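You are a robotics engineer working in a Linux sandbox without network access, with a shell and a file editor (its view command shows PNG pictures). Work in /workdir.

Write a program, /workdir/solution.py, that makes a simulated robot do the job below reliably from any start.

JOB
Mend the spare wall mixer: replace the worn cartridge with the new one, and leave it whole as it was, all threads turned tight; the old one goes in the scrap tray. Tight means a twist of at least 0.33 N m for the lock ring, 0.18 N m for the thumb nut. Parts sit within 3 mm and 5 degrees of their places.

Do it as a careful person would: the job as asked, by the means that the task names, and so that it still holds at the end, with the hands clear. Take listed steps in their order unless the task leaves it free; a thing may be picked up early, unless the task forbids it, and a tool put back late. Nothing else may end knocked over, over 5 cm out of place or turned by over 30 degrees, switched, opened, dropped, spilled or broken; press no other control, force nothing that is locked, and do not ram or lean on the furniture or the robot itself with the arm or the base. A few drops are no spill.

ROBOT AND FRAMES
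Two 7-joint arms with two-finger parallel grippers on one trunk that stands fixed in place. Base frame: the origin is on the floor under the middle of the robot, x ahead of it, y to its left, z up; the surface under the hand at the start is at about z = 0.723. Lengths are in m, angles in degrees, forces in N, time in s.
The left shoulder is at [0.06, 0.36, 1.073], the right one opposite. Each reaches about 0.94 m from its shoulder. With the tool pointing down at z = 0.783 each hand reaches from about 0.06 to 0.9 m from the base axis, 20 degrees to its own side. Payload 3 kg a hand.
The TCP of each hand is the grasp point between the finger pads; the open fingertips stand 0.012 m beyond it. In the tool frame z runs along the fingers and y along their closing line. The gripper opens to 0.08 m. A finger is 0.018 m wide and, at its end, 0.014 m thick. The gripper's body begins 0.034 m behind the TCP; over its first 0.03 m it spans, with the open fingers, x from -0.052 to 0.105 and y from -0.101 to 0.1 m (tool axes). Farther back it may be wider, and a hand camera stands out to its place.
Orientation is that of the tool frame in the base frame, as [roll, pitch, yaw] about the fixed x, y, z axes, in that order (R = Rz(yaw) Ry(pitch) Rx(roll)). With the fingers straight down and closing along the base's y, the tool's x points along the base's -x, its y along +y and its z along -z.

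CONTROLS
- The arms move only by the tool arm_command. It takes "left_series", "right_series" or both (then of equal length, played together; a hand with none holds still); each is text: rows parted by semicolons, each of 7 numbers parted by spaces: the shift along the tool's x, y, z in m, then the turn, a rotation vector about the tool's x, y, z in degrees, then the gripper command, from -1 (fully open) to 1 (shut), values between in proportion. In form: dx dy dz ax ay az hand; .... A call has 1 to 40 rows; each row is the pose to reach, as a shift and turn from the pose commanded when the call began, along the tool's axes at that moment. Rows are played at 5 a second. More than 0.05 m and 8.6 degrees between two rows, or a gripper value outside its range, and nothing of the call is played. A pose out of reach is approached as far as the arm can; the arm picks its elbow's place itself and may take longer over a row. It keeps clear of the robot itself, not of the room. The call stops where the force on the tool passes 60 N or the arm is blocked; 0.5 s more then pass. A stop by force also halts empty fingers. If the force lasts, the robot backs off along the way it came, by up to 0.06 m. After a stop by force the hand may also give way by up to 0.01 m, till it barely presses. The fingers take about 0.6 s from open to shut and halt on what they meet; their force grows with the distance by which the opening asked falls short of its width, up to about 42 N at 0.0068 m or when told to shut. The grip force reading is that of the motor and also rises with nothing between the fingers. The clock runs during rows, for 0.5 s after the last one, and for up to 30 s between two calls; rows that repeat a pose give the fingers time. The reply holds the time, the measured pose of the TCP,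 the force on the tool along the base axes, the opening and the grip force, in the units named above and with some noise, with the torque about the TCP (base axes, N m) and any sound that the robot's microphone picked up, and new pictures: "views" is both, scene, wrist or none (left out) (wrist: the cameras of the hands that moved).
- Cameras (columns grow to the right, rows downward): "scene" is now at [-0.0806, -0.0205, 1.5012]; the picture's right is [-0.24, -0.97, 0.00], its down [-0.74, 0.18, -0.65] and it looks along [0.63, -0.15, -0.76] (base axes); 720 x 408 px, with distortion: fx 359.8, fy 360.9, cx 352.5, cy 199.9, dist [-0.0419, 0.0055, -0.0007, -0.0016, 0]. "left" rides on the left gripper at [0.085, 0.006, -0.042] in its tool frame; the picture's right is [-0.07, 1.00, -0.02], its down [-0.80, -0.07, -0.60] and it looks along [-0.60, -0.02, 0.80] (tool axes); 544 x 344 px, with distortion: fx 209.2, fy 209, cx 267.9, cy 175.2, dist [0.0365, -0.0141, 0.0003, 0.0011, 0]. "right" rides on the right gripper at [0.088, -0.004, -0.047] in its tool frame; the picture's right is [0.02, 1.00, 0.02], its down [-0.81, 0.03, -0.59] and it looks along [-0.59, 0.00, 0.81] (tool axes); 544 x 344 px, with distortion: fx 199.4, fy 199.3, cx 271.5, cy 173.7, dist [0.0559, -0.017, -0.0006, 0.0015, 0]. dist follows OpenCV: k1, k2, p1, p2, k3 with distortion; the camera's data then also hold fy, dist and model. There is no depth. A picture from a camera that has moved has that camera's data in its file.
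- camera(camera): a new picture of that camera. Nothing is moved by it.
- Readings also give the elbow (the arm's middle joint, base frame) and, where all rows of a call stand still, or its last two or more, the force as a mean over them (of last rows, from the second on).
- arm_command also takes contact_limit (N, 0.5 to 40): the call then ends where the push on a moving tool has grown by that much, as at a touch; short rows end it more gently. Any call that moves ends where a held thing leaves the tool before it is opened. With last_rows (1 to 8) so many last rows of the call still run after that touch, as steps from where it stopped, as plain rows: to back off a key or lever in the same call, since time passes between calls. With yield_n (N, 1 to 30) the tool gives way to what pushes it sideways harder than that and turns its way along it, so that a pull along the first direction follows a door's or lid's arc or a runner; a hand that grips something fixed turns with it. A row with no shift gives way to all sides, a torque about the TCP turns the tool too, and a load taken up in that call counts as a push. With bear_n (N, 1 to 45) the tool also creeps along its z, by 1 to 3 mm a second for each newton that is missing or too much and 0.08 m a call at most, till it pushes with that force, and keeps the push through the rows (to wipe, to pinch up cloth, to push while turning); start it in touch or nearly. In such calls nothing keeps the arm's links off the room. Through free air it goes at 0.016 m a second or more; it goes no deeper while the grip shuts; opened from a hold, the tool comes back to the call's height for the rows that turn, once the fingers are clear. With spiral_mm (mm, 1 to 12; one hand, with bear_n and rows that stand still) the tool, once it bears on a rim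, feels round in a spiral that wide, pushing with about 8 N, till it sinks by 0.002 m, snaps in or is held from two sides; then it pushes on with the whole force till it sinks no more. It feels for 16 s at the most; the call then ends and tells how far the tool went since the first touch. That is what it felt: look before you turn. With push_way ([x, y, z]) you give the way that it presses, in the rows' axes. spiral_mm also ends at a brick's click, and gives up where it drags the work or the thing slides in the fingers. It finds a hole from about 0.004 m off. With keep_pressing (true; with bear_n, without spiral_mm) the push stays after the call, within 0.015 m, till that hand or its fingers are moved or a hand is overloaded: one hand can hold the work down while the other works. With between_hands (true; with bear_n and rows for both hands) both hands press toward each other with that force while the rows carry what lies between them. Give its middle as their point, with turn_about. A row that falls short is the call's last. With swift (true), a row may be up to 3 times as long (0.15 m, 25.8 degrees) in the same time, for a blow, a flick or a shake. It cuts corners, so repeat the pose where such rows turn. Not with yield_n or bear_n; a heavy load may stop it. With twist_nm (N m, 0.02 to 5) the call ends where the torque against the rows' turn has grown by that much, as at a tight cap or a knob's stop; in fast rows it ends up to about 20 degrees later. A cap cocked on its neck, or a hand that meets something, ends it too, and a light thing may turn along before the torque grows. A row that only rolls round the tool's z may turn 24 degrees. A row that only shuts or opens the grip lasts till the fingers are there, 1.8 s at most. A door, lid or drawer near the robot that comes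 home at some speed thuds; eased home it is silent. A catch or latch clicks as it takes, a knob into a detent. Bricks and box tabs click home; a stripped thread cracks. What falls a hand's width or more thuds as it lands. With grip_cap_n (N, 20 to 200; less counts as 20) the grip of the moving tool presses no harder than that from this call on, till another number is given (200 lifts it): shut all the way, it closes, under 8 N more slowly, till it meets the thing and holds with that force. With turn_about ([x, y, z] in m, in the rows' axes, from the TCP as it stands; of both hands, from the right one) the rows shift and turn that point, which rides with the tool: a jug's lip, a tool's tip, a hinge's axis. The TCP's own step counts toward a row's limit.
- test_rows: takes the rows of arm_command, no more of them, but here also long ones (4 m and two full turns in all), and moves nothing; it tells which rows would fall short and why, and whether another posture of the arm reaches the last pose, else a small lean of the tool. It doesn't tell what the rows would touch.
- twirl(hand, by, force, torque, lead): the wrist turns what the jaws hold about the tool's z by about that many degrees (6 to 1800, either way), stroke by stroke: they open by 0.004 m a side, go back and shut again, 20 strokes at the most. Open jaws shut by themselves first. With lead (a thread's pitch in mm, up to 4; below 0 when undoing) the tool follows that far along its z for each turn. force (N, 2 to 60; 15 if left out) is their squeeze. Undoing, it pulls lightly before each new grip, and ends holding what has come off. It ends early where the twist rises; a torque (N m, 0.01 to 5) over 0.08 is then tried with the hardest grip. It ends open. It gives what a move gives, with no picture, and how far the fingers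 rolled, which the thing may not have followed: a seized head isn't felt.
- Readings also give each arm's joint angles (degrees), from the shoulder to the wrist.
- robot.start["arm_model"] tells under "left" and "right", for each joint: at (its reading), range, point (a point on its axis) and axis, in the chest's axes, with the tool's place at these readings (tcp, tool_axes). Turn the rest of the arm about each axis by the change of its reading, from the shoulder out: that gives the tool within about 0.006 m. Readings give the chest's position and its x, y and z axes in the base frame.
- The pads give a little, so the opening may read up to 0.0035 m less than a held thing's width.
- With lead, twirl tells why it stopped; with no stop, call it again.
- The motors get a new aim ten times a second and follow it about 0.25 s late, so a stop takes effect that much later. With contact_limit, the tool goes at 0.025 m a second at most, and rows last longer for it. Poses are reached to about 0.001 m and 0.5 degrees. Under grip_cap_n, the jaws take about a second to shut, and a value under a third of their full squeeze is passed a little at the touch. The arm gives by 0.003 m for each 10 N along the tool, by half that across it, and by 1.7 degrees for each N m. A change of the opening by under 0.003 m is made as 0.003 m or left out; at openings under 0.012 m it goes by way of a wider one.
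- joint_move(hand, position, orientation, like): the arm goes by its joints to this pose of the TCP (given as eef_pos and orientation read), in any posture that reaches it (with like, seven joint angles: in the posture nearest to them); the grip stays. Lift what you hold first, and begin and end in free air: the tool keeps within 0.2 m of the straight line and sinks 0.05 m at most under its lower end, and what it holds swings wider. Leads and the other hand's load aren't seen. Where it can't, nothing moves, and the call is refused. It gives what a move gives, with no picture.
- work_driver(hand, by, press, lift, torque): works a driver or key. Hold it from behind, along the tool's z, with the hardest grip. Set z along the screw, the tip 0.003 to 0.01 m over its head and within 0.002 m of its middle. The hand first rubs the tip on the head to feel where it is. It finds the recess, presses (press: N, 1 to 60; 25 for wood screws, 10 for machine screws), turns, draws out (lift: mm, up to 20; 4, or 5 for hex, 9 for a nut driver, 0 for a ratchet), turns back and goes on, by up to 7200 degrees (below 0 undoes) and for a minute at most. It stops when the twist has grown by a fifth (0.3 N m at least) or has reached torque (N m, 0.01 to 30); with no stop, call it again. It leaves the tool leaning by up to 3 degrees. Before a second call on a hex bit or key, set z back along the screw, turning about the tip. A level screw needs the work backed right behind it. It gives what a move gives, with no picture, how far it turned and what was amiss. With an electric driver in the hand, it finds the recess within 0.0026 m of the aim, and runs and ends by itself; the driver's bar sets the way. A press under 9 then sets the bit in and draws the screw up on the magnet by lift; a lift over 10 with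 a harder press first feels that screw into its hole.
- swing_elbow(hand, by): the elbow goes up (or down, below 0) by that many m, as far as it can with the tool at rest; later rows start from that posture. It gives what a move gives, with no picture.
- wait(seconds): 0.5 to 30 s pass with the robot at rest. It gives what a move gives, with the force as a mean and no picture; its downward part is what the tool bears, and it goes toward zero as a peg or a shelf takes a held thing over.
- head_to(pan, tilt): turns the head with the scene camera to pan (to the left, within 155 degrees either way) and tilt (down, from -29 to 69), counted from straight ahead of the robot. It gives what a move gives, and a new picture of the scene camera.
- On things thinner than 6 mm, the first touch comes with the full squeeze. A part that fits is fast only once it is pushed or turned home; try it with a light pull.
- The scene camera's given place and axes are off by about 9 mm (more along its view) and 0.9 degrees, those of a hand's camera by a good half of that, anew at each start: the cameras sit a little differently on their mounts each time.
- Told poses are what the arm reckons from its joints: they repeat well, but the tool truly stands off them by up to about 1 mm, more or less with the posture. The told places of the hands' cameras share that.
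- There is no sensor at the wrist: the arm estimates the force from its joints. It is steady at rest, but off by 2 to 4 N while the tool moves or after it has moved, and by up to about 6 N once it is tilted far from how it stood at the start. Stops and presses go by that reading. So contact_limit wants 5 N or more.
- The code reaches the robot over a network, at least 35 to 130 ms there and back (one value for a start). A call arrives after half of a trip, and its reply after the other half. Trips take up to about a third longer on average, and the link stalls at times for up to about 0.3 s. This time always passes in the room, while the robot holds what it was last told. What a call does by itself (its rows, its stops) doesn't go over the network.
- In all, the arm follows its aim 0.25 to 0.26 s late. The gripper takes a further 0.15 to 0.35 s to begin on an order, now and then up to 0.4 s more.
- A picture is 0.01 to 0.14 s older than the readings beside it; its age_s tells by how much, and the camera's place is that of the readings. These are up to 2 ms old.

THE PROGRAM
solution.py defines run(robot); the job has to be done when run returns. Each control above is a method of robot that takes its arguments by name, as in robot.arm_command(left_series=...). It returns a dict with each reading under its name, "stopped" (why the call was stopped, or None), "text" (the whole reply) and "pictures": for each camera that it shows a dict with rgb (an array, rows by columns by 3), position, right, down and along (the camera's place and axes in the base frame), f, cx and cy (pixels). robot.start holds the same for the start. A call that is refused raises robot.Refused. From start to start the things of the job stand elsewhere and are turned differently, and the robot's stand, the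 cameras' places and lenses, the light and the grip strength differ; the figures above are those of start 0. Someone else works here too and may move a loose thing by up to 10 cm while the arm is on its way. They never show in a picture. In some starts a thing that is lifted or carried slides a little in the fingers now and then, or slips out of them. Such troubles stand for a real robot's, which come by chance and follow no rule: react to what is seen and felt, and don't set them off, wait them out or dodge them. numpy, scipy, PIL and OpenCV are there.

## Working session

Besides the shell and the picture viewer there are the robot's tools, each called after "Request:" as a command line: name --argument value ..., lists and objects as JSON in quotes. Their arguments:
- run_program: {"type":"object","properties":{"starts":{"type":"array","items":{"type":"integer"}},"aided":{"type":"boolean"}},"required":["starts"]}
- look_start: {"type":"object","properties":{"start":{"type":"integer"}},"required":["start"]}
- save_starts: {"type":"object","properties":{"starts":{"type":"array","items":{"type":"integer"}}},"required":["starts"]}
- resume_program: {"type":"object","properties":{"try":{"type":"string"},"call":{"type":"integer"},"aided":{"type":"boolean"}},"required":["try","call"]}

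Start 0 reads:
time: 0.0
left_eef_pos: [0.5541, 0.1862, 1.04]
left_orientation: [180.0, 0.0, 180.0]
left_wrist_force: [0.0, 0.0, 0.0]
left_ft_torque: [0.0, 0.0, 0.0]
left_opening: 0.0799
left_grasp_force: 0.0
left_joint angles: [14.1, -2.1, 5.2, 125.9, 0.2, 56.2, 19.2]
left_elbow: [0.1259, 0.3359, 1.3921]
right_eef_pos: [0.5652, -0.1929, 1.0471]
right_orientation: [180.0, 0.1, 180.0]
right_wrist_force: [0.0, 0.0, 0.0]
right_ft_torque: [-0.01, 0.01, -0.01]
right_opening: 0.0799
right_grasp_force: 0.0
right_joint angles: [11.0, -1.3, 7.3, 123.7, 0.1, 57.5, 18.2]
right_elbow: [0.1319, -0.3348, 1.3909]
chest position: [-0.0001, 0.0, 1.073]
chest axes: [[1.0, 0.0002, 0.0], [-0.0002, 1.0, 0.0], [0.0, 0.0, 1.0]]
head pan, tilt: [-13.8, 49.4]
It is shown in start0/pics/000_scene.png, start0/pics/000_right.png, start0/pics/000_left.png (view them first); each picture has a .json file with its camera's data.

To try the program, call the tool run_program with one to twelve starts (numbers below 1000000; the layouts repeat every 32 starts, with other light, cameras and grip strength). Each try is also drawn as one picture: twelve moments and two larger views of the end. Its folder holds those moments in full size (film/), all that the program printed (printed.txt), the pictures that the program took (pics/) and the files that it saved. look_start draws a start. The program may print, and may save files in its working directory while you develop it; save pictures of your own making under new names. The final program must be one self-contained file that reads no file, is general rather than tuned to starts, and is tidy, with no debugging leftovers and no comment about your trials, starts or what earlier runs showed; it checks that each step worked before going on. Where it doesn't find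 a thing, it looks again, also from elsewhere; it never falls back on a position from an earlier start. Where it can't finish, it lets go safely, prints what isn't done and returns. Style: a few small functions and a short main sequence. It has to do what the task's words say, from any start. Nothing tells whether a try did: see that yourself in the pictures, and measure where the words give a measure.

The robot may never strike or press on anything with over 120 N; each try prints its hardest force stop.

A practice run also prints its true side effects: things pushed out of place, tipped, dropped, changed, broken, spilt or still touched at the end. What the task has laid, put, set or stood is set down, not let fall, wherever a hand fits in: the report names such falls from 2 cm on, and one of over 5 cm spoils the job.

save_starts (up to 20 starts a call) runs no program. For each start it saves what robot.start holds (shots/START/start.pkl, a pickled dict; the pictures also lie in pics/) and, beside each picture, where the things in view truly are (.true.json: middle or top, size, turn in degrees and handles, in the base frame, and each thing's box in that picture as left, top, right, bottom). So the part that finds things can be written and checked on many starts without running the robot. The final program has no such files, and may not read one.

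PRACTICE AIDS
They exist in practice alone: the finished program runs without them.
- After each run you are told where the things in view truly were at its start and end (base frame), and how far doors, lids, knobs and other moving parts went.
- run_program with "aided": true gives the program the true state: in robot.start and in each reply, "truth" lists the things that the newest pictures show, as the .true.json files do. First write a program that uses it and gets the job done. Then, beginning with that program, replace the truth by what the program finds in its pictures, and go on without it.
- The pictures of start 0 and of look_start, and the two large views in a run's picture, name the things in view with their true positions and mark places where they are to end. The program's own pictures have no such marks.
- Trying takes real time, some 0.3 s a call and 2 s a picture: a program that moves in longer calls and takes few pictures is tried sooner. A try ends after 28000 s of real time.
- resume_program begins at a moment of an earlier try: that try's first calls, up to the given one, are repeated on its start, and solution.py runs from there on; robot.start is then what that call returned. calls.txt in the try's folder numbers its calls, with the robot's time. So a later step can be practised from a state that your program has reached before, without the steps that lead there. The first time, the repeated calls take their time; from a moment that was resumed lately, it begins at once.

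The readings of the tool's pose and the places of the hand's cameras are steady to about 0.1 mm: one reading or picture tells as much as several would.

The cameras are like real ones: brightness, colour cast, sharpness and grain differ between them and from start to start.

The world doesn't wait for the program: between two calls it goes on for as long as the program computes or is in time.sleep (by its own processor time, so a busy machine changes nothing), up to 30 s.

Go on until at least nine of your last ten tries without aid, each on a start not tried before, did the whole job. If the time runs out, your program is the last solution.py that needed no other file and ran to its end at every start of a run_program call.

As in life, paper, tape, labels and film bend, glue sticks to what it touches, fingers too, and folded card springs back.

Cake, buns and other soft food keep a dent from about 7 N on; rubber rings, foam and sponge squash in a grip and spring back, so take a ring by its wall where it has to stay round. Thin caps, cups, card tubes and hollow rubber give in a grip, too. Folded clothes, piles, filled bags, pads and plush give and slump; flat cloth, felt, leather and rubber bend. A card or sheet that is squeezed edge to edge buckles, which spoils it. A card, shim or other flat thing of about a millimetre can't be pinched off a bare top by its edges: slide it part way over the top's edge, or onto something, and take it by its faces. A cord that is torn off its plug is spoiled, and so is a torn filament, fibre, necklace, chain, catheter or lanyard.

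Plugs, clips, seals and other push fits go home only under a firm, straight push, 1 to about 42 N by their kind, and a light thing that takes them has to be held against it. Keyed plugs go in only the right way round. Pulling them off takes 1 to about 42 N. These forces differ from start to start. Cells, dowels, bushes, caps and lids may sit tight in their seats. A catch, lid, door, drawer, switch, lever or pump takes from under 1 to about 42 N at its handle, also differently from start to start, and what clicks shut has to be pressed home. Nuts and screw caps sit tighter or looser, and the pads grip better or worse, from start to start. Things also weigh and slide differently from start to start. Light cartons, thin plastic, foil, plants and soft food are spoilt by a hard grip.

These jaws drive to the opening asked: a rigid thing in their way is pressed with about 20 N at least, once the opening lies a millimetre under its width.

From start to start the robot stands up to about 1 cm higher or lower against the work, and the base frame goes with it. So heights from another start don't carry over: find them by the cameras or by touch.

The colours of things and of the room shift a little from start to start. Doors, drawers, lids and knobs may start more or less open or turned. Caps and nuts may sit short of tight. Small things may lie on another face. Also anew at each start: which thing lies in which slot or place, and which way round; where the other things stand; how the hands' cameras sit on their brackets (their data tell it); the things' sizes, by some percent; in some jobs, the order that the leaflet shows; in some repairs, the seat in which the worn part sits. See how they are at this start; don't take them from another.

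```bash
cd /workdir && ls -laR . | head -50 && cat start0/pics/*.json && nproc && python3 -c "import cv2, scipy, numpy; print(cv2.__version__, scipy.__version__, numpy.__version__)"
```

```text
.:
total 16
drwxr-xr-x  4 agent agent 4096 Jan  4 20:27 .
drwxr-xr-x 22 root  root  4096 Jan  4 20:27 ..
drwxr-xr-x  2 agent agent 4096 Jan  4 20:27 pics
drwxr-xr-x  3 agent agent 4096 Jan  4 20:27 start0

./pics:
total 8
drwxr-xr-x 2 agent agent 4096 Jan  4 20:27 .
drwxr-xr-x 4 agent agent 4096 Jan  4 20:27 ..

./start0:
total 12
drwxr-xr-x 3 agent agent 4096 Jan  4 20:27 .
drwxr-xr-x 4 agent agent 4096 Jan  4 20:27 ..
drwxr-xr-x 2 agent agent 4096 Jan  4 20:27 pics

./start0/pics:
total 792
drwxr-xr-x 2 agent agent   4096 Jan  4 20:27 .
drwxr-xr-x 3 agent agent   4096 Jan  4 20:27 ..
-rw-r--r-- 1 agent agent    275 Jan  1  1970 000_left.json
-rw-r--r-- 1 agent agent 229051 Jan  1  1970 000_left.png
-rw-r--r-- 1 agent agent    278 Jan  1  1970 000_right.json
-rw-r--r-- 1 agent agent 212413 Jan  1  1970 000_right.png
-rw-r--r-- 1 agent agent    281 Jan  1  1970 000_scene.json
-rw-r--r-- 1 agent agent 346873 Jan  1  1970 000_scene.png
{"position": [0.4684, 0.1923, 1.0827], "right": [0.0696, 0.9973, 0.022], "down": [0.7998, -0.069, 0.5962], "along": [0.5962, -0.0239, -0.8025], "f": 209.2, "cx": 267.9, "cy": 175.2, "fy": 209.0, "dist": [0.0365, -0.0141, 0.0003, 0.0011, 0], "model": "radial", "age_s": 0.022}{"position": [0.4769, -0.1968, 1.0929], "right": [-0.0244, 0.9996, -0.0161], "down": [0.8071, 0.0292, 0.5896], "along": [0.5898, 0.0014, -0.8075], "f": 199.4, "cx": 271.5, "cy": 173.7, "fy": 199.3, "dist": [0.0559, -0.017, -0.0006, 0.0015, 0], "model": "radial", "age_s": 0.051}{"position": [-0.0806, -0.0205, 1.5012], "right": [-0.2381, -0.9712, 0.0], "down": [-0.7377, 0.1808, -0.6505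], "along": [0.6318, -0.1549, -0.7595], "f": 359.8, "cx": 352.5, "cy": 199.9, "fy": 360.9, "dist": [-0.0419, 0.0055, -0.0007, -0.0016, 0], "model": "radial", "age_s": 0.041}2
4.12.0 1.16.1 2.3.5
```

View /workdir/start0/pics/000_scene.png

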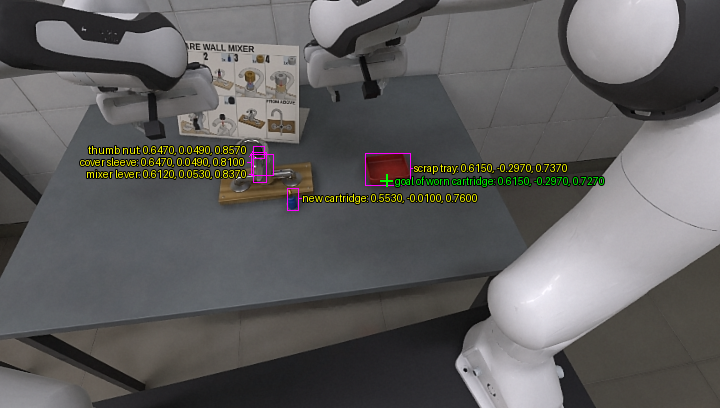

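View /workdir/start0/pics/000_right.png

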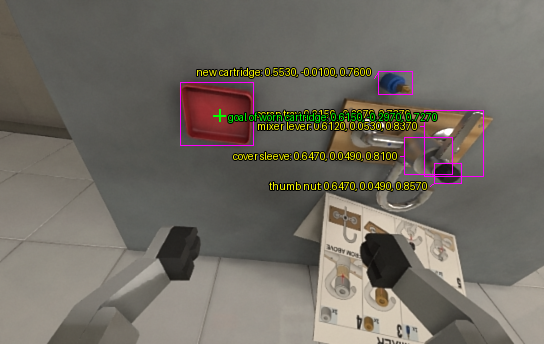

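View /workdir/start0/pics/000_left.png

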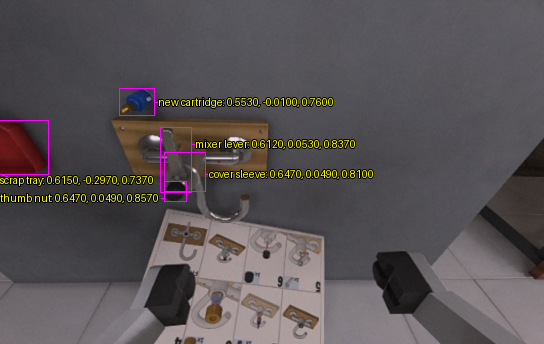

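Request:
save_starts --starts '[0,1,2,3,4,5,6,7,8,9,10,11,12,13,14,15,16,17,18,19]'

```text
shots/0: start.pkl, pics/000_scene.true.json, pics/000_right.true.json, pics/000_left.true.json
shots/1: start.pkl, pics/000_scene.true.json, pics/000_right.true.json, pics/000_left.true.json
shots/2: start.pkl, pics/000_scene.true.json, pics/000_right.true.json, pics/000_left.true.json
shots/3: start.pkl, pics/000_scene.true.json, pics/000_right.true.json, pics/000_left.true.json
shots/4: start.pkl, pics/000_scene.true.json, pics/000_right.true.json, pics/000_left.true.json
shots/5: start.pkl, pics/000_scene.true.json, pics/000_right.true.json, pics/000_left.true.json
shots/6: start.pkl, pics/000_scene.true.json, pics/000_right.true.json, pics/000_left.true.json
shots/7: start.pkl, pics/000_scene.true.json, pics/000_right.true.json, pics/000_left.true.json
shots/8: start.pkl, pics/000_scene.true.json, pics/000_right.true.json, pics/000_left.true.json
shots/9: start.pkl, pics/000_scene.true.json, pics/000_right.true.json, pics/000_left.true.json
shots/10: start.pkl, pics/000_scene.true.json, pics/000_right.true.json, pics/000_left.true.json
shots/11: start.pkl, pics/000_scene.true.json, pics/000_right.true.json, pics/000_left.true.json
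shots/12: start.pkl, pics/000_scene.true.json, pics/000_right.true.json, pics/000_left.true.json
shots/13: start.pkl, pics/000_scene.true.json, pics/000_right.true.json, pics/000_left.true.json
shots/14: start.pkl, pics/000_scene.true.json, pics/000_right.true.json, pics/000_left.true.json
shots/15: start.pkl, pics/000_scene.true.json, pics/000_right.true.json, pics/000_left.true.json
shots/16: start.pkl, pics/000_scene.true.json, pics/000_right.true.json, pics/000_left.true.json
shots/17: start.pkl, pics/000_scene.true.json, pics/000_right.true.json, pics/000_left.true.json
shots/18: start.pkl, pics/000_scene.true.json, pics/000_right.true.json, pics/000_left.true.json
shots/19: start.pkl, pics/000_scene.true.json, pics/000_right.true.json, pics/000_left.true.json
```

```bash
cd /workdir && ls shots shots/0 shots/0/pics; cat shots/0/pics/*scene*.true.json
```

```text
shots:
0
1
10
11
12
13
14
15
16
17
18
19
2
3
4
5
6
7
8
9

shots/0:
pics
start.pkl

shots/0/pics:
000_left.json
000_left.png
000_left.true.json
000_right.json
000_right.png
000_right.true.json
000_scene.json
000_scene.png
000_scene.true.json
{"time_s": 0.0, "things": [{"name": "new cartridge", "centre": [0.553, -0.01, 0.76], "size": [0.025, 0.028, 0.074], "yaw": -176.0, "tilt": 0, "foot_top_z": [0.723, 0.797], "box": [287, 188, 298, 210]}, {"name": "cover sleeve", "centre": [0.647, 0.049, 0.81], "size": [0.05, 0.05, 0.032], "yaw": -96.0, "tilt": 0, "foot_top_z": [0.794, 0.826], "box": [251, 154, 273, 175]}, {"name": "mixer lever", "centre": [0.612, 0.053, 0.837], "size": [0.026, 0.094, 0.02], "yaw": -96.0, "tilt": 1, "foot_top_z": [0.827, 0.848], "box": [253, 152, 266, 182]}, {"name": "thumb nut", "centre": [0.647, 0.049, 0.857], "size": [0.024, 0.024, 0.017], "yaw": 34.0, "tilt": 0, "foot_top_z": [0.848,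 0.865], "box": [253, 146, 264, 158]}, {"name": "scrap", "top": [0.615, -0.297, 0.727], "size": [0.112, 0.089], "yaw": -96.0}, {"name": "scrap tray", "centre": [0.615, -0.297, 0.737], "size": [0.118, 0.095, 0.028], "yaw": -96.0, "tilt": 0, "foot_top_z": [0.724, 0.751], "box": [365, 153, 410, 185]}]}
```

Request:
save_starts --starts '[20,21,22,23,24,25,26,27,28,29,30,31]'

```text
shots/20: start.pkl, pics/000_scene.true.json, pics/000_right.true.json, pics/000_left.true.json
shots/21: start.pkl, pics/000_scene.true.json, pics/000_right.true.json, pics/000_left.true.json
shots/22: start.pkl, pics/000_scene.true.json, pics/000_right.true.json, pics/000_left.true.json
shots/23: start.pkl, pics/000_scene.true.json, pics/000_right.true.json, pics/000_left.true.json
shots/24: start.pkl, pics/000_scene.true.json, pics/000_right.true.json, pics/000_left.true.json
shots/25: start.pkl, pics/000_scene.true.json, pics/000_right.true.json, pics/000_left.true.json
shots/26: start.pkl, pics/000_scene.true.json, pics/000_right.true.json, pics/000_left.true.json
shots/27: start.pkl, pics/000_scene.true.json, pics/000_right.true.json, pics/000_left.true.json
shots/28: start.pkl, pics/000_scene.true.json, pics/000_right.true.json, pics/000_left.true.json
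shots/29: start.pkl, pics/000_scene.true.json, pics/000_right.true.json, pics/000_left.true.json
shots/30: start.pkl, pics/000_scene.true.json, pics/000_right.true.json, pics/000_left.true.json
shots/31: start.pkl, pics/000_scene.true.json, pics/000_right.true.json, pics/000_left.true.json
```

```bash
cd /workdir && python3 -c "
import json,pickle
for s in range(32):
    d={}
    for c in ['scene','left','right']:
        for t in json.load(open(f'shots/{s}/pics/000_{c}.true.json'))['things']:
            d[t['name']]=t
    st=pickle.load(open(f'shots/{s}/start.pkl','rb'))
    print(s, st['left_eef_pos'], st['right_eef_pos'], st['head pan, tilt'])
    for n,t in d.items():
        print('    ',n,t.get('centre',t.get('top')),t['size'],t['yaw'],t.get('tilt'),t.get('foot_top_z'), {k:v for k,v in t.items() if k not in ('name','centre','top','size','yaw','tilt','foot_top_z','box')})
st=pickle.load(open('shots/0/start.pkl','rb'))
for k,v in st.items():
    if k!='pictures': print(k,':',v)
print({k:v for k,v in st['pictures']['left'].items() if k!='rgb'})
"
```

```text
0 [0.5541, 0.1862, 1.04] [0.5652, -0.1929, 1.0471] [-13.8, 49.4]
     new cartridge [0.553, -0.01, 0.76] [0.025, 0.028, 0.074] -176.0 0 [0.723, 0.797] {}
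     cover sleeve [0.647, 0.049, 0.81] [0.05, 0.05, 0.032] -96.0 0 [0.794, 0.826] {}
     mixer lever [0.612, 0.053, 0.837] [0.026, 0.094, 0.02] -96.0 1 [0.827, 0.848] {}
     thumb nut [0.647, 0.049, 0.857] [0.024, 0.024, 0.017] 34.0 0 [0.848, 0.865] {}
     scrap [0.615, -0.297, 0.727] [0.112, 0.089] -96.0 None None {}
     scrap tray [0.615, -0.297, 0.737] [0.118, 0.095, 0.028] -96.0 0 [0.724, 0.751] {}
1 [0.4888, 0.1757, 1.0443] [0.558, -0.2463, 1.0723] [-9.8, 45.8]
     new cartridge [0.764, -0.144, 0.767] [0.028, 0.032, 0.082] -176.0 0 [0.726, 0.808] {}
     cover sleeve [0.711, 0.023, 0.823] [0.056, 0.056, 0.036] -102.0 0 [0.805, 0.841] {}
     mixer lever [0.674, 0.031, 0.852] [0.029, 0.105, 0.022] -102.0 3 [0.838, 0.866] {}
     thumb nut [0.711, 0.023, 0.876] [0.027, 0.027, 0.019] 26.0 0 [0.866, 0.885] {}
     scrap [0.588, -0.141, 0.73] [0.105, 0.088] 125.0 None None {}
     scrap tray [0.588, -0.141, 0.74] [0.111, 0.093, 0.027] 125.0 0 [0.726, 0.753] {}
2 [0.4872, 0.2255, 1.0979] [0.6195, -0.2212, 1.0794] [-1.0, 46.3]
     new cartridge [0.681, -0.104, 0.763] [0.025, 0.028, 0.074] -5.0 0 [0.726, 0.8] {}
     cover sleeve [0.674, 0.071, 0.813] [0.05, 0.05, 0.032] -95.0 0 [0.797, 0.829] {}
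     mixer lever [0.64, 0.074, 0.84] [0.026, 0.094, 0.02] -95.0 0 [0.83, 0.85] {}
     thumb nut [0.674, 0.071, 0.859] [0.024, 0.024, 0.017] -95.0 0 [0.85, 0.867] {}
     scrap [0.649, -0.27, 0.73] [0.108, 0.087] -97.0 None None {}
     scrap tray [0.649, -0.27, 0.739] [0.113, 0.093, 0.027] -97.0 0 [0.726, 0.753] {}
3 [0.4712, 0.286, 1.1093] [0.6491, -0.1523, 1.0933] [-2.5, 46.5]
     new cartridge [0.632, -0.002, 0.764] [0.025, 0.028, 0.073] 5.0 0 [0.727, 0.8] {}
     cover sleeve [0.619, 0.199, 0.813] [0.05, 0.05, 0.032] -81.0 0 [0.797, 0.829] {}
     mixer lever [0.585, 0.193, 0.839] [0.025, 0.093, 0.02] -81.0 2 [0.828, 0.85] {}
     thumb nut [0.619, 0.199, 0.859] [0.024, 0.024, 0.017] 157.0 0 [0.85, 0.867] {}
     scrap [0.685, -0.131, 0.731] [0.11, 0.089] -77.0 None None {}
     scrap tray [0.685, -0.131, 0.74] [0.115, 0.095, 0.026] -77.0 0 [0.727, 0.753] {}
4 [0.4977, 0.1869, 1.0582] [0.506, -0.2237, 1.135] [-0.2, 45.9]
     new cartridge [0.544, -0.114, 0.764] [0.027, 0.031, 0.08] -6.0 0 [0.724, 0.804] {}
     cover sleeve [0.66, 0.028, 0.818] [0.055, 0.055, 0.035] -101.0 0 [0.801, 0.836] {}
     mixer lever [0.624, 0.036, 0.848] [0.028, 0.102, 0.022] -101.0 0 [0.837, 0.859] {}
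     thumb nut [0.66, 0.028, 0.868] [0.026, 0.026, 0.019] -101.0 0 [0.859, 0.877] {}
     scrap [0.678, -0.175, 0.728] [0.111, 0.087] 2.0 None None {}
     scrap tray [0.678, -0.175, 0.738] [0.116, 0.093, 0.028] 2.0 0 [0.724, 0.752] {}
5 [0.5142, 0.4723, 1.0695] [0.6139, -0.1181, 1.0446] [12.3, 46.4]
     new cartridge [0.611, 0.115, 0.756] [0.027, 0.031, 0.08] -5.0 0 [0.716, 0.796] {}
     cover sleeve [0.656, 0.275, 0.811] [0.055, 0.055, 0.035] -86.0 0 [0.794, 0.829] {}
     mixer lever [0.619, 0.272, 0.841] [0.028, 0.103, 0.022] -86.0 0 [0.83, 0.852] {}
     thumb nut [0.656, 0.275, 0.861] [0.026, 0.026, 0.019] -86.0 0 [0.852, 0.87] {}
     scrap [0.663, -0.051, 0.72] [0.108, 0.093] -68.0 None None {}
     scrap tray [0.663, -0.051, 0.729] [0.113, 0.099, 0.026] -68.0 0 [0.716, 0.743] {}
6 [0.5778, 0.2919, 1.0918] [0.6418, -0.2485, 1.1237] [-2.3, 46.5]
     new cartridge [0.531, -0.08, 0.764] [0.027, 0.031, 0.081] -36.0 0 [0.724, 0.805] {}
     cover sleeve [0.651, 0.119, 0.819] [0.055, 0.055, 0.035] -85.0 0 [0.802, 0.837] {}
     mixer lever [0.614, 0.116, 0.849] [0.028, 0.103, 0.022] -85.0 1 [0.836, 0.861] {}
     thumb nut [0.651, 0.119, 0.87] [0.026, 0.026, 0.019] 78.0 0 [0.861, 0.879] {}
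     scrap [0.728, -0.156, 0.728] [0.114, 0.09] 176.0 None None {}
     scrap tray [0.728, -0.156, 0.737] [0.12, 0.096, 0.026] 176.0 0 [0.724, 0.75] {}
7 [0.6395, 0.2716, 1.1444] [0.5024, -0.2558, 1.0407] [-5.9, 44.1]
     new cartridge [0.648, -0.092, 0.761] [0.025, 0.029, 0.075] -177.0 0 [0.724, 0.799] {}
     cover sleeve [0.692, 0.054, 0.813] [0.051, 0.051, 0.033] -95.0 0 [0.796, 0.829] {}
     mixer lever [0.657, 0.057, 0.839] [0.026, 0.096, 0.021] -95.0 3 [0.826, 0.852] {}
     thumb nut [0.692, 0.054, 0.861] [0.024, 0.024, 0.018] 13.0 0 [0.852, 0.869] {}
     scrap [0.674, -0.254, 0.728] [0.108, 0.093] -76.0 None None {}
     scrap tray [0.674, -0.254, 0.738] [0.113, 0.099, 0.028] -76.0 0 [0.724, 0.751] {}
8 [0.5055, 0.1205, 1.1277] [0.5481, -0.4087, 1.0662] [-19.0, 41.1]
     new cartridge [0.696, -0.317, 0.77] [0.028, 0.032, 0.083] -172.0 0 [0.729, 0.812] {}
     cover sleeve [0.73, -0.136, 0.826] [0.057, 0.057, 0.036] -105.0 0 [0.808, 0.844] {}
     mixer lever [0.693, -0.127, 0.857] [0.029, 0.106, 0.023] -105.0 0 [0.846, 0.869] {}
     thumb nut [0.73, -0.136, 0.878] [0.027, 0.027, 0.019] -105.0 0 [0.869, 0.888] {}
     scrap [0.724, -0.425, 0.733] [0.107, 0.09] -100.0 None None {}
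     scrap tray [0.724, -0.425, 0.742] [0.113, 0.096, 0.027] -100.0 0 [0.729, 0.756] {}
9 [0.5425, 0.345, 1.0558] [0.5938, -0.1718, 1.0756] [1.1, 44.0]
     new cartridge [0.554, 0.141, 0.757] [0.025, 0.028, 0.073] 0.0 0 [0.721, 0.794] {}
     cover sleeve [0.725, 0.175, 0.807] [0.05, 0.05, 0.032] -92.0 0 [0.791, 0.823] {}
     mixer lever [0.691, 0.176, 0.834] [0.026, 0.094, 0.02] -92.0 2 [0.822, 0.845] {}
     thumb nut [0.725, 0.175, 0.854] [0.024, 0.024, 0.017] -160.0 0 [0.845, 0.863] {}
     scrap [0.708, -0.158, 0.724] [0.11, 0.091] -88.0 None None {}
     scrap tray [0.708, -0.158, 0.734] [0.116, 0.097, 0.026] -88.0 0 [0.721, 0.746] {}
10 [0.473, 0.4916, 1.077] [0.4078, -0.0483, 1.1135] [10.7, 44.6]
     new cartridge [0.546, 0.136, 0.761] [0.028, 0.032, 0.082] -23.0 0 [0.72, 0.802] {}
     cover sleeve [0.643, 0.295, 0.817] [0.056, 0.056, 0.036] -82.0 0 [0.799, 0.835] {}
     mixer lever [0.605, 0.289, 0.847] [0.029, 0.105, 0.022] -82.0 0 [0.836, 0.859] {}
     thumb nut [0.643, 0.295, 0.868] [0.027, 0.027, 0.019] -82.0 0 [0.859, 0.878] {}
     scrap [0.709, -0.051, 0.723] [0.109, 0.093] -68.0 None None {}
11 [0.4855, 0.4216, 1.0516] [0.4081, -0.0477, 1.0927] [15.4, 41.2]
     new cartridge [0.682, 0.214, 0.749] [0.025, 0.029, 0.075] -8.0 0 [0.712, 0.787] {}
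     cover sleeve [0.751, 0.349, 0.8] [0.051, 0.051, 0.033] -75.0 0 [0.784, 0.817] {}
     mixer lever [0.717, 0.34, 0.828] [0.026, 0.096, 0.021] -75.0 1 [0.817, 0.839] {}
     thumb nut [0.751, 0.349, 0.848] [0.024, 0.024, 0.018] 51.0 0 [0.839, 0.857] {}
     scrap [0.769, 0.096, 0.716] [0.112, 0.09] 26.0 None None {}
12 [0.3912, 0.4128, 1.0439] [0.6261, -0.0475, 1.0753] [10.9, 45.7]
     new cartridge [0.491, 0.239, 0.75] [0.027, 0.031, 0.08] 11.0 0 [0.71, 0.79] {}
     cover sleeve [0.669, 0.349, 0.805] [0.055, 0.055, 0.035] -76.0 0 [0.787, 0.822] {}
     mixer lever [0.633, 0.34, 0.834] [0.028, 0.102, 0.022] -76.0 0 [0.823, 0.845] {}
     thumb nut [0.669, 0.349, 0.854] [0.026, 0.026, 0.019] -76.0 0 [0.845, 0.864] {}
     scrap [0.736, 0.099, 0.714] [0.11, 0.09] -74.0 None None {}
     scrap tray [0.736, 0.099, 0.724] [0.116, 0.096, 0.027] -74.0 0 [0.71, 0.737] {}
13 [0.5412, 0.4413, 1.027] [0.5318, -0.1159, 1.0456] [9.1, 41.5]
     new cartridge [0.614, 0.33, 0.755] [0.028, 0.032, 0.082] 130.0 0 [0.714, 0.796] {}
     cover sleeve [0.735, 0.24, 0.811] [0.056, 0.056, 0.036] -89.0 0 [0.793, 0.829] {}
     mixer lever [0.696, 0.239, 0.841] [0.029, 0.105, 0.022] -89.0 2 [0.828, 0.854] {}
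     thumb nut [0.735, 0.24, 0.863] [0.027, 0.027, 0.019] 177.0 0 [0.854, 0.873] {}
     scrap [0.745, -0.067, 0.718] [0.113, 0.091] -102.0 None None {}
     scrap tray [0.745, -0.067, 0.727] [0.119, 0.096, 0.027] -102.0 0 [0.714, 0.741] {}
14 [0.5329, 0.3146, 1.04] [0.6598, -0.2184, 1.112] [-4.2, 41.4]
     new cartridge [0.71, -0.13, 0.76] [0.027, 0.031, 0.08] -47.0 0 [0.72, 0.8] {}
     cover sleeve [0.721, 0.106, 0.815] [0.055, 0.055, 0.035] -87.0 0 [0.797, 0.832] {}
     mixer lever [0.684, 0.103, 0.845] [0.028, 0.103, 0.022] -87.0 0 [0.834, 0.855] {}
     thumb nut [0.721, 0.106, 0.865] [0.026, 0.026, 0.019] -87.0 0 [0.855, 0.874] {}
     scrap [0.737, -0.222, 0.724] [0.109, 0.087] -86.0 None None {}
     scrap tray [0.737, -0.222, 0.733] [0.114, 0.092, 0.027] -86.0 0 [0.72, 0.747] {}
15 [0.4439, 0.2917, 1.082] [0.5803, -0.1375, 1.0594] [-0.1, 45.6]
     new cartridge [0.733, 0.009, 0.764] [0.027, 0.03, 0.079] -67.0 0 [0.725, 0.804] {}
     cover sleeve [0.622, 0.172, 0.818] [0.054, 0.054, 0.034] -80.0 0 [0.801, 0.835] {}
     mixer lever [0.586, 0.165, 0.845] [0.028, 0.101, 0.021] -80.0 3 [0.832, 0.859] {}
     thumb nut [0.622, 0.172, 0.869] [0.026, 0.026, 0.018] 133.0 0 [0.859, 0.878] {}
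     scrap [0.621, -0.121, 0.729] [0.114, 0.092] -139.0 None None {}
     scrap tray [0.621, -0.121, 0.739] [0.12, 0.098, 0.028] -139.0 0 [0.725, 0.753] {}
16 [0.4836, 0.2924, 1.0644] [0.6446, -0.166, 1.0817] [1.9, 45.1]
     new cartridge [0.644, -0.005, 0.752] [0.025, 0.028, 0.074] -106.0 0 [0.715, 0.789] {}
     cover sleeve [0.687, 0.232, 0.802] [0.05, 0.05, 0.032] -77.0 0 [0.786, 0.818] {}
     mixer lever [0.653, 0.224, 0.828] [0.026, 0.094, 0.02] -77.0 3 [0.816, 0.84] {}
     thumb nut [0.687, 0.232, 0.849] [0.024, 0.024, 0.017] -94.0 0 [0.84, 0.858] {}
     scrap [0.752, 0.02, 0.719] [0.105, 0.093] -9.0 None None {}
     scrap tray [0.752, 0.02, 0.728] [0.111, 0.099, 0.026] -9.0 0 [0.715, 0.741] {}
17 [0.5503, 0.2234, 1.0361] [0.6069, -0.2376, 1.1175] [-4.1, 45.5]
     new cartridge [0.534, -0.05, 0.769] [0.026, 0.03, 0.077] -109.0 0 [0.73, 0.807] {}
     cover sleeve [0.694, 0.078, 0.821] [0.053, 0.053, 0.034] -100.0 0 [0.804, 0.838] {}
     mixer lever [0.658, 0.084, 0.85] [0.027, 0.099, 0.021] -100.0 1 [0.839, 0.861] {}
     thumb nut [0.694, 0.078, 0.87] [0.025, 0.025, 0.018] -12.0 0 [0.861, 0.879] {}
     scrap [0.676, -0.234, 0.734] [0.106, 0.092] 124.0 None None {}
     scrap tray [0.676, -0.234, 0.744] [0.112, 0.098, 0.028] 124.0 0 [0.73, 0.758] {}
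18 [0.489, 0.4341, 1.1] [0.4812, -0.0606, 1.0338] [13.6, 49.4]
     new cartridge [0.661, 0.05, 0.756] [0.028, 0.032, 0.082] -56.0 0 [0.715, 0.797] {}
     cover sleeve [0.631, 0.216, 0.812] [0.056, 0.056, 0.036] -85.0 0 [0.794, 0.83] {}
     mixer lever [0.592, 0.213, 0.843] [0.029, 0.105, 0.022] -85.0 0 [0.831, 0.854] {}
     thumb nut [0.631, 0.216, 0.864] [0.027, 0.027, 0.019] -12.0 0 [0.854, 0.873] {}
     scrap [0.539, -0.016, 0.719] [0.114, 0.092] -90.0 None None {}
     scrap tray [0.539, -0.016, 0.729] [0.12, 0.098, 0.028] -90.0 0 [0.715, 0.743] {}
19 [0.6061, 0.1637, 1.1341] [0.5174, -0.2609, 1.0348] [-16.8, 44.0]
     new cartridge [0.62, -0.237, 0.755] [0.025, 0.028, 0.074] -74.0 0 [0.718, 0.792] {}
     cover sleeve [0.728, -0.03, 0.805] [0.05, 0.05, 0.032] -105.0 0 [0.789, 0.821] {}
     mixer lever [0.695, -0.021, 0.832] [0.026, 0.095, 0.02] -105.0 1 [0.821, 0.843] {}
     thumb nut [0.728, -0.03, 0.852] [0.024, 0.024, 0.017] 62.0 0 [0.843, 0.86] {}
     scrap [0.652, -0.364, 0.722] [0.112, 0.09] -100.0 None None {}
     scrap tray [0.652, -0.364, 0.731] [0.118, 0.095, 0.026] -100.0 0 [0.718, 0.744] {}
20 [0.4793, 0.2774, 1.1069] [0.6036, -0.1503, 1.1058] [-3.8, 42.7]
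     new cartridge [0.772, -0.027, 0.753] [0.026, 0.03, 0.077] -1.0 0 [0.714, 0.792] {}
     cover sleeve [0.73, 0.141, 0.806] [0.053, 0.053, 0.034] -98.0 0 [0.789, 0.822] {}
     mixer lever [0.694, 0.146, 0.834] [0.027, 0.099, 0.021] -98.0 1 [0.823, 0.845] {}
     thumb nut [0.73, 0.141, 0.854] [0.025, 0.025, 0.018] 22.0 0 [0.845, 0.863] {}
     scrap [0.743, -0.117, 0.718] [0.111, 0.091] -47.0 None None {}
     scrap tray [0.743, -0.117, 0.728] [0.117, 0.097, 0.027] -47.0 0 [0.714, 0.741] {}
21 [0.5002, 0.3095, 1.0753] [0.6536, -0.1611, 1.0962] [-3.2, 42.6]
     new cartridge [0.709, -0.032, 0.755] [0.028, 0.032, 0.083] 44.0 0 [0.714, 0.797] {}
     cover sleeve [0.708, 0.144, 0.812] [0.056, 0.056, 0.036] -83.0 0 [0.794, 0.83] {}
     mixer lever [0.67, 0.14, 0.842] [0.029, 0.106, 0.023] -83.0 0 [0.831, 0.853] {}
     thumb nut [0.708, 0.144, 0.863] [0.027, 0.027, 0.019] -83.0 0 [0.853, 0.873] {}
     scrap [0.739, -0.19, 0.718] [0.11, 0.092] -102.0 None None {}
     scrap tray [0.739, -0.19, 0.728] [0.116, 0.098, 0.027] -102.0 0 [0.714, 0.741] {}
22 [0.6377, 0.1762, 1.1045] [0.527, -0.2387, 1.1275] [-11.3, 42.0]
     new cartridge [0.787, -0.174, 0.752] [0.026, 0.029, 0.076] 101.0 0 [0.714, 0.79] {}
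     cover sleeve [0.743, 0.025, 0.803] [0.052, 0.052, 0.033] -99.0 0 [0.787, 0.82] {}
     mixer lever [0.708, 0.03, 0.832] [0.027, 0.097, 0.021] -99.0 0 [0.821, 0.842] {}
     thumb nut [0.743, 0.025, 0.851] [0.025, 0.025, 0.018] -99.0 0 [0.842, 0.86] {}
     scrap [0.702, -0.318, 0.718] [0.113, 0.089] -108.0 None None {}
     scrap tray [0.702, -0.318, 0.728] [0.119, 0.095, 0.028] -108.0 0 [0.714, 0.742] {}
23 [0.6269, 0.2117, 1.0518] [0.5963, -0.295, 1.1341] [0.7, 45.0]
     new cartridge [0.791, -0.183, 0.756] [0.025, 0.028, 0.074] -166.0 0 [0.719, 0.793] {}
     cover sleeve [0.734, 0.081, 0.806] [0.05, 0.05, 0.032] -95.0 0 [0.79, 0.822] {}
     mixer lever [0.7, 0.084, 0.832] [0.026, 0.094, 0.02] -95.0 3 [0.819, 0.845] {}
     thumb nut [0.734, 0.081, 0.853] [0.024, 0.024, 0.017] 16.0 0 [0.845, 0.862] {}
     scrap [0.621, -0.107, 0.723] [0.109, 0.088] 98.0 None None {}
24 [0.4787, 0.3234, 1.0386] [0.5992, -0.1539, 1.0911] [4.6, 42.1]
     new cartridge [0.657, 0.033, 0.764] [0.024, 0.028, 0.072] -43.0 0 [0.727, 0.8] {}
     cover sleeve [0.772, 0.154, 0.813] [0.049, 0.049, 0.032] -94.0 0 [0.797, 0.828] {}
     mixer lever [0.738, 0.156, 0.838] [0.025, 0.093, 0.02] -94.0 3 [0.826, 0.851] {}
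     thumb nut [0.772, 0.154, 0.859] [0.024, 0.024, 0.017] 57.0 0 [0.851, 0.868] {}
     scrap [0.788, -0.1, 0.731] [0.106, 0.09] 53.0 None None {}
     scrap tray [0.788, -0.1, 0.741] [0.112, 0.096, 0.027] 53.0 0 [0.727, 0.754] {}
25 [0.5906, 0.2013, 1.1077] [0.5559, -0.3094, 1.0451] [-12.4, 48.4]
     new cartridge [0.626, -0.218, 0.747] [0.024, 0.028, 0.072] -156.0 0 [0.711, 0.783] {}
     cover sleeve [0.651, -0.023, 0.795] [0.049, 0.049, 0.031] -101.0 0 [0.78, 0.811] {}
     mixer lever [0.618, -0.016, 0.822] [0.025, 0.092, 0.02] -101.0 1 [0.811, 0.833] {}
     thumb nut [0.651, -0.023, 0.841] [0.023, 0.023, 0.017] 99.0 0 [0.832, 0.849] {}
     scrap [0.499, -0.191, 0.715] [0.105, 0.087] -177.0 None None {}
     scrap tray [0.499, -0.191, 0.724] [0.111, 0.093, 0.028] -177.0 0 [0.711, 0.738] {}
     leaflet [0.906, -0.191, 0.848] [0.436, 0.2, 0.275] -103.0 0 [0.711, 0.986] {}
26 [0.5307, 0.3761, 1.0446] [0.6715, -0.1555, 1.1397] [4.0, 46.3]
     new cartridge [0.764, 0.061, 0.771] [0.028, 0.031, 0.082] 20.0 0 [0.73, 0.812] {}
     cover sleeve [0.615, 0.178, 0.826] [0.056, 0.056, 0.036] -88.0 0 [0.808, 0.844] {}
     mixer lever [0.577, 0.177, 0.856] [0.029, 0.105, 0.022] -88.0 2 [0.843, 0.869] {}
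     thumb nut [0.615, 0.178, 0.878] [0.027, 0.027, 0.019] 178.0 0 [0.869, 0.888] {}
     scrap [0.62, -0.163, 0.733] [0.112, 0.091] -91.0 None None {}
     scrap tray [0.62, -0.163, 0.743] [0.118, 0.096, 0.026] -91.0 0 [0.73, 0.756] {}
27 [0.4928, 0.25, 1.0274] [0.6238, -0.2189, 1.0461] [4.6, 44.4]
     new cartridge [0.588, 0.01, 0.757] [0.028, 0.032, 0.083] -158.0 0 [0.716, 0.799] {}
     cover sleeve [0.71, 0.145, 0.813] [0.057, 0.057, 0.036] -96.0 0 [0.795, 0.831] {}
     mixer lever [0.672, 0.149, 0.843] [0.029, 0.106, 0.023] -96.0 2 [0.831, 0.856] {}
     thumb nut [0.71, 0.145, 0.866] [0.027, 0.027, 0.019] 107.0 0 [0.856, 0.876] {}
     scrap [0.743, -0.103, 0.72] [0.108, 0.088] 169.0 None None {}
     scrap tray [0.743, -0.103, 0.729] [0.113, 0.094, 0.027] 169.0 0 [0.716, 0.743] {}
28 [0.5546, 0.1778, 1.1246] [0.5713, -0.2862, 1.1029] [-11.2, 44.0]
     new cartridge [0.774, -0.18, 0.749] [0.025, 0.029, 0.075] 163.0 0 [0.711, 0.787] {}
     cover sleeve [0.696, 0.009, 0.8] [0.052, 0.052, 0.033] -96.0 0 [0.784, 0.817] {}
     mixer lever [0.661, 0.012, 0.827] [0.027, 0.097, 0.021] -96.0 3 [0.814, 0.84] {}
     thumb nut [0.696, 0.009, 0.849] [0.025, 0.025, 0.018] 1.0 0 [0.84, 0.858] {}
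     scrap [0.651, -0.323, 0.715] [0.113, 0.087] -99.0 None None {}
     scrap tray [0.651, -0.323, 0.725] [0.119, 0.093, 0.027] -99.0 0 [0.711, 0.738] {}
29 [0.5913, 0.3321, 1.0405] [0.6504, -0.181, 1.0476] [-1.4, 44.9]
     new cartridge [0.564, 0.012, 0.765] [0.025, 0.028, 0.074] -147.0 0 [0.728, 0.802] {}
     cover sleeve [0.715, 0.097, 0.815] [0.05, 0.05, 0.032] -94.0 0 [0.799, 0.831] {}
     mixer lever [0.681, 0.099, 0.841] [0.026, 0.094, 0.02] -94.0 3 [0.829, 0.854] {}
     thumb nut [0.715, 0.097, 0.862] [0.024, 0.024, 0.017] -30.0 0 [0.854, 0.871] {}
     scrap [0.707, -0.245, 0.732] [0.112, 0.092] -86.0 None None {}
     scrap tray [0.707, -0.245, 0.742] [0.117, 0.098, 0.027] -86.0 0 [0.728, 0.755] {}
30 [0.5139, 0.4313, 1.0597] [0.4081, -0.0434, 1.0552] [3.4, 44.2]
     new cartridge [0.583, 0.063, 0.764] [0.026, 0.029, 0.076] 33.0 0 [0.726, 0.803] {}
     cover sleeve [0.719, 0.262, 0.816] [0.052, 0.052, 0.033] -77.0 0 [0.8, 0.833] {}
     mixer lever [0.685, 0.254, 0.843] [0.027, 0.098, 0.021] -77.0 3 [0.83, 0.856] {}
     thumb nut [0.719, 0.262, 0.865] [0.025, 0.025, 0.018] -69.0 0 [0.856, 0.874] {}
     scrap [0.805, -0.004, 0.73] [0.109, 0.088] 56.0 None None {}
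31 [0.5026, 0.3522, 1.0996] [0.5299, -0.1361, 1.0778] [-23.6, 37.1]
     new cartridge [0.747, -0.013, 0.756] [0.025, 0.029, 0.075] -103.0 0 [0.718, 0.793] {}
     cover sleeve [0.662, 0.155, 0.807] [0.051, 0.051, 0.033] -93.0 0 [0.79, 0.823] {}
     mixer lever [0.626, 0.157, 0.833] [0.026, 0.096, 0.02] -93.0 4 [0.82, 0.846] {}
     thumb nut [0.662, 0.155, 0.855] [0.024, 0.024, 0.018] 36.0 0 [0.846, 0.864] {}
     scrap [0.634, -0.156, 0.722] [0.108, 0.092] -75.0 None None {}
     scrap tray [0.634, -0.156, 0.732] [0.114, 0.098, 0.028] -75.0 0 [0.718, 0.746] {}
stopped : None
text : time: 0.0
left_eef_pos: [0.5541, 0.1862, 1.04]
left_orientation: [180.0, 0.0, 180.0]
left_wrist_force: [0.0, 0.0, 0.0]
left_ft_torque: [0.0, 0.0, 0.0]
left_opening: 0.0799
left_grasp_force: 0.0
left_joint angles: [14.1, -2.1, 5.2, 125.9, 0.2, 56.2, 19.2]
left_elbow: [0.1259, 0.3359, 1.3921]
right_eef_pos: [0.5652, -0.1929, 1.0471]
right_orientation: [180.0, 0.1, 180.0]
right_wrist_force: [0.0, 0.0, 0.0]
right_ft_torque: [-0.01, 0.01, -0.01]
right_opening: 0.0799
right_grasp_force: 0.0
right_joint angles: [11.0, -1.3, 7.3, 123.7, 0.1, 57.5, 18.2]
right_elbow: [0.1319, -0.3348, 1.3909]
chest position: [-0.0001, 0.0, 1.073]
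chest axes: [[1.0, 0.0002, 0.0], [-0.0002, 1.0, 0.0], [0.0, 0.0, 1.0]]
head pan, tilt: [-13.8, 49.4]
time : 0.0
left_eef_pos : [0.5541, 0.1862, 1.04]
left_orientation : [180.0, 0.0, 180.0]
left_wrist_force : [0.0, 0.0, 0.0]
left_ft_torque : [0.0, 0.0, 0.0]
left_opening : 0.0799
left_grasp_force : 0.0
left_joint angles : [14.1, -2.1, 5.2, 125.9, 0.2, 56.2, 19.2]
left_elbow : [0.1259, 0.3359, 1.3921]
right_eef_pos : [0.5652, -0.1929, 1.0471]
right_orientation : [180.0, 0.1, 180.0]
right_wrist_force : [0.0, 0.0, 0.0]
right_ft_torque : [-0.01, 0.01, -0.01]
right_opening : 0.0799
right_grasp_force : 0.0
right_joint angles : [11.0, -1.3, 7.3, 123.7, 0.1, 57.5, 18.2]
right_elbow : [0.1319, -0.3348, 1.3909]
chest position : [-0.0001, 0.0, 1.073]
chest axes : [[1.0, 0.0002, 0.0], [-0.0002, 1.0, 0.0], [0.0, 0.0, 1.0]]
head pan, tilt : [-13.8, 49.4]
arm_model : {'left': {'at': [14.11, -2.15, 5.22, 125.91, 0.21, 56.23, 19.24], 'range': [[-164.0, 164.0], [-99.0, 99.0], [-164.0, 164.0], [6.0, 174.0], [-164.0, 164.0], [-33.0, 179.0], [-209.0, 119.0]], 'point': [[0.06, 0.36, 0.0], [0.06, 0.36, 0.0], [0.0485, 0.3629, 0.3158], [0.1263, 0.3356, 0.3189], [0.471, 0.2152, 0.174], [0.471, 0.2152, 0.174], [0.5541, 0.1863, 0.067]], 'axis': [[0.0, 0.0, -1.0], [0.2439, 0.9698, 0.0], [0.0363, -0.0091, -0.9993], [0.3311, 0.9436, 0.0034], [-0.785, 0.2734, 0.5559], [0.3292, 0.9443, 0.0004], [-0.0001, -0.0004, 1.0]], 'slides': [False, False, False, False, False, False, False], 'tcp': [0.5541, 0.1863, -0.033], 'tool_axes': [[-1.0, -0.0003, -0.0001], [-0.0003, 1.0, 0.0004], [0.0001, 0.0004, -1.0]]}, 'right': {'at': [10.96, -1.27, 7.3, 123.73, 0.15, 57.47, 18.15], 'range': [[-164.0, 164.0], [-99.0, 99.0], [-164.0, 164.0], [6.0, 174.0], [-164.0, 164.0], [-33.0, 179.0], [-209.0, 119.0]], 'point': [[0.06, -0.36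, 0.0], [0.06, -0.36, 0.0], [0.0532, -0.3613, 0.3159], [0.1315, -0.3355, 0.3177], [0.4813, -0.2205, 0.1811], [0.4813, -0.2205, 0.1811], [0.565, -0.193, 0.0742]], 'axis': [[0.0, 0.0, 1.0], [-0.1902, 0.9817, 0.0], [-0.0217, -0.0042, 0.9998], [-0.3133, 0.9496, -0.0028], [0.8016, 0.2629, -0.537], [-0.312, 0.9501, -0.0006], [0.0011, -0.0003, -1.0]], 'slides': [False, False, False, False, False, False, False], 'tcp': [0.5651, -0.1931, -0.0258], 'tool_axes': [[-1.0, -0.0004, -0.0011], [-0.0004, 1.0, -0.0003], [0.0011, -0.0003, -1.0]]}}
{'position': array([0.4684, 0.1923, 1.0827]), 'right': array([0.0696, 0.9973, 0.022 ]), 'down': array([ 0.7998, -0.069 ,  0.5962]), 'along': array([ 0.5962, -0.0239, -0.8025]), 'f': 209.2, 'cx': 267.9, 'cy': 175.2, 'fy': 209.0, 'dist': array([ 0.0365, -0.0141,  0.0003,  0.0011,  0.    ]), 'model': 'radial', 'age_s': 0.022}
```

```bash
cd /workdir && mkdir -p dev && cat > dev/base.py <<'EOF'
import numpy as np, cv2, pickle
from scipy.spatial.transform import Rotation as Rot

def rpy(o):
    return Rot.from_euler('xyz', o, degrees=True).as_matrix()

def down(yaw=0., pitch=0.):
    """fingers down; yaw about z; pitch>0 leans fingers forward (away from the camera side)"""
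    return Rot.from_euler('z', yaw, degrees=True).as_matrix() @ Rot.from_euler('y', -pitch, degrees=True).as_matrix() @ np.diag([-1., 1, -1])

class Arm:
    def __init__(s, robot, name):
        s.robot, s.name = robot, name
        s.grip = -1.
        s.take(robot.start)
        if s.opening < 0.078: s.grip = 1.
    def take(s, r):
        s.r = r
        n = s.name
        if n + '_eef_pos' in r:
            s.p = np.array(r[n + '_eef_pos']); s.R = rpy(r[n + '_orientation'])
            s.F = np.array(r[n + '_wrist_force']); s.T = np.array(r[n + '_ft_torque'])
            s.opening = r[n + '_opening']; s.q = r[n + '_joint angles']
        return r
    def rows(s, rows, **kw):
        txt = '; '.join(' '.join(f'{v:.5f}' for v in row) for row in rows)
        return s.take(s.robot.arm_command(**{s.name + '_series': txt}, **kw))
    def go(s, p=None, R=None, grip=None, step=0.04, astep=8., hold=0, **kw):
        p = s.p if p is None else np.array(p, float)
        R = s.R if R is None else R
        if grip is not None: s.grip = grip
        d = s.R.T @ (p - s.p)
        a = Rot.from_matrix(s.R.T @ R).as_rotvec(degrees=True)
        n = int(max(1, np.ceil(np.linalg.norm(d) / step), np.ceil(np.linalg.norm(a) / astep)))
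        rows = [[*(d * k / n), *(a * k / n), s.grip] for k in range(1, n + 1)]
        rows += [rows[-1]] * hold
        return s.rows(rows, **kw)
    def jaws(s, w, **kw):
        s.grip = 1 - 2 * w / 0.08
        return s.rows([[0] * 6 + [s.grip]], **kw)
    def show(s, tag=''):
        print(tag, s.name, 't', s.r.get('time'), 'p', s.p, 'o', s.r[s.name + '_orientation'], 'F', s.F, 'T', s.T, 'open', s.opening, 'gf', s.r[s.name + '_grasp_force'], 'q', s.q, 'stop', s.r['stopped'])
    def pic(s):
        return s.robot.camera(camera=s.name)['pictures'][s.name]
EOF
cat > dev/tools.py <<'EOF'
import numpy as np, cv2, json, pickle, glob
def load(png):
    c = json.load(open(png[:-4] + '.json'))
    c = {k: (np.array(v, float) if isinstance(v, list) else v) for k, v in c.items()}
    c['rgb'] = cv2.imread(png)[:, :, ::-1].copy()
    return c
def K(c): return np.array([[c['f'], 0, c['cx']], [0, c['fy'], c['cy']], [0, 0, 1.]])
def axes(c): return np.array([c['right'], c['down'], c['along']])
def ray(c, uv):
    n = cv2.undistortPoints(np.array(uv, float).reshape(-1, 1, 2), K(c), c['dist']).reshape(-1, 2)
    return np.c_[n, np.ones(len(n))] @ axes(c)
def proj(c, P):
    q = (np.atleast_2d(P) - c['position']) @ axes(c).T
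    return cv2.projectPoints(q, np.zeros(3), np.zeros(3), K(c), c['dist'])[0].reshape(-1, 2)
def onz(c, uv, z):
    d = ray(c, uv); return c['position'] + d * ((z - c['position'][2]) / d[:, 2])[:, None]
def tri(obs):
    A = np.zeros((3, 3)); b = np.zeros(3)
    for c, uv in obs:
        d = ray(c, uv)[0]; d /= np.linalg.norm(d); M = np.eye(3) - np.outer(d, d); A += M; b += M @ c['position']
    return np.linalg.solve(A, b)
def montage(ims, cols, out=None):
    h = max(i.shape[0] for i in ims); w = max(i.shape[1] for i in ims)
    rows = (len(ims) + cols - 1) // cols
    M = np.zeros((rows * h, cols * w, 3), np.uint8)
    for k, i in enumerate(ims):
        if i.ndim == 2: i = np.dstack([i] * 3)
        M[k // cols * h:k // cols * h + i.shape[0], k % cols * w:k % cols * w + i.shape[1]] = i
    if out: cv2.imwrite(out, M[:, :, ::-1])
    return M
EOF
cd dev && python3 -c "
from tools import *
ims=[cv2.resize(load(f'../shots/{s}/pics/000_scene.png')['rgb'],None,fx=.67,fy=.67,interpolation=cv2.INTER_AREA) for s in range(32)]
montage(ims[:16],4,'m1.png');montage(ims[16:],4,'m2.png')
a=load('../shots/0/pics/000_scene.png');b=load('../shots/0/pics/000_left.png')
print(tri([(a,(299,141)),(b,(162,210))]),tri([(a,(180,135)),(b,(324,235))]))
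cv2.imwrite('z.png',cv2.resize(a['rgb'][30:220,160:340,::-1],None,fx=5,fy=5,interpolation=cv2.INTER_CUBIC))
"
```

```text
[ 0.80254403 -0.0631511   0.7541784 ] [0.97476898 0.32171282 0.7190279 ]
```

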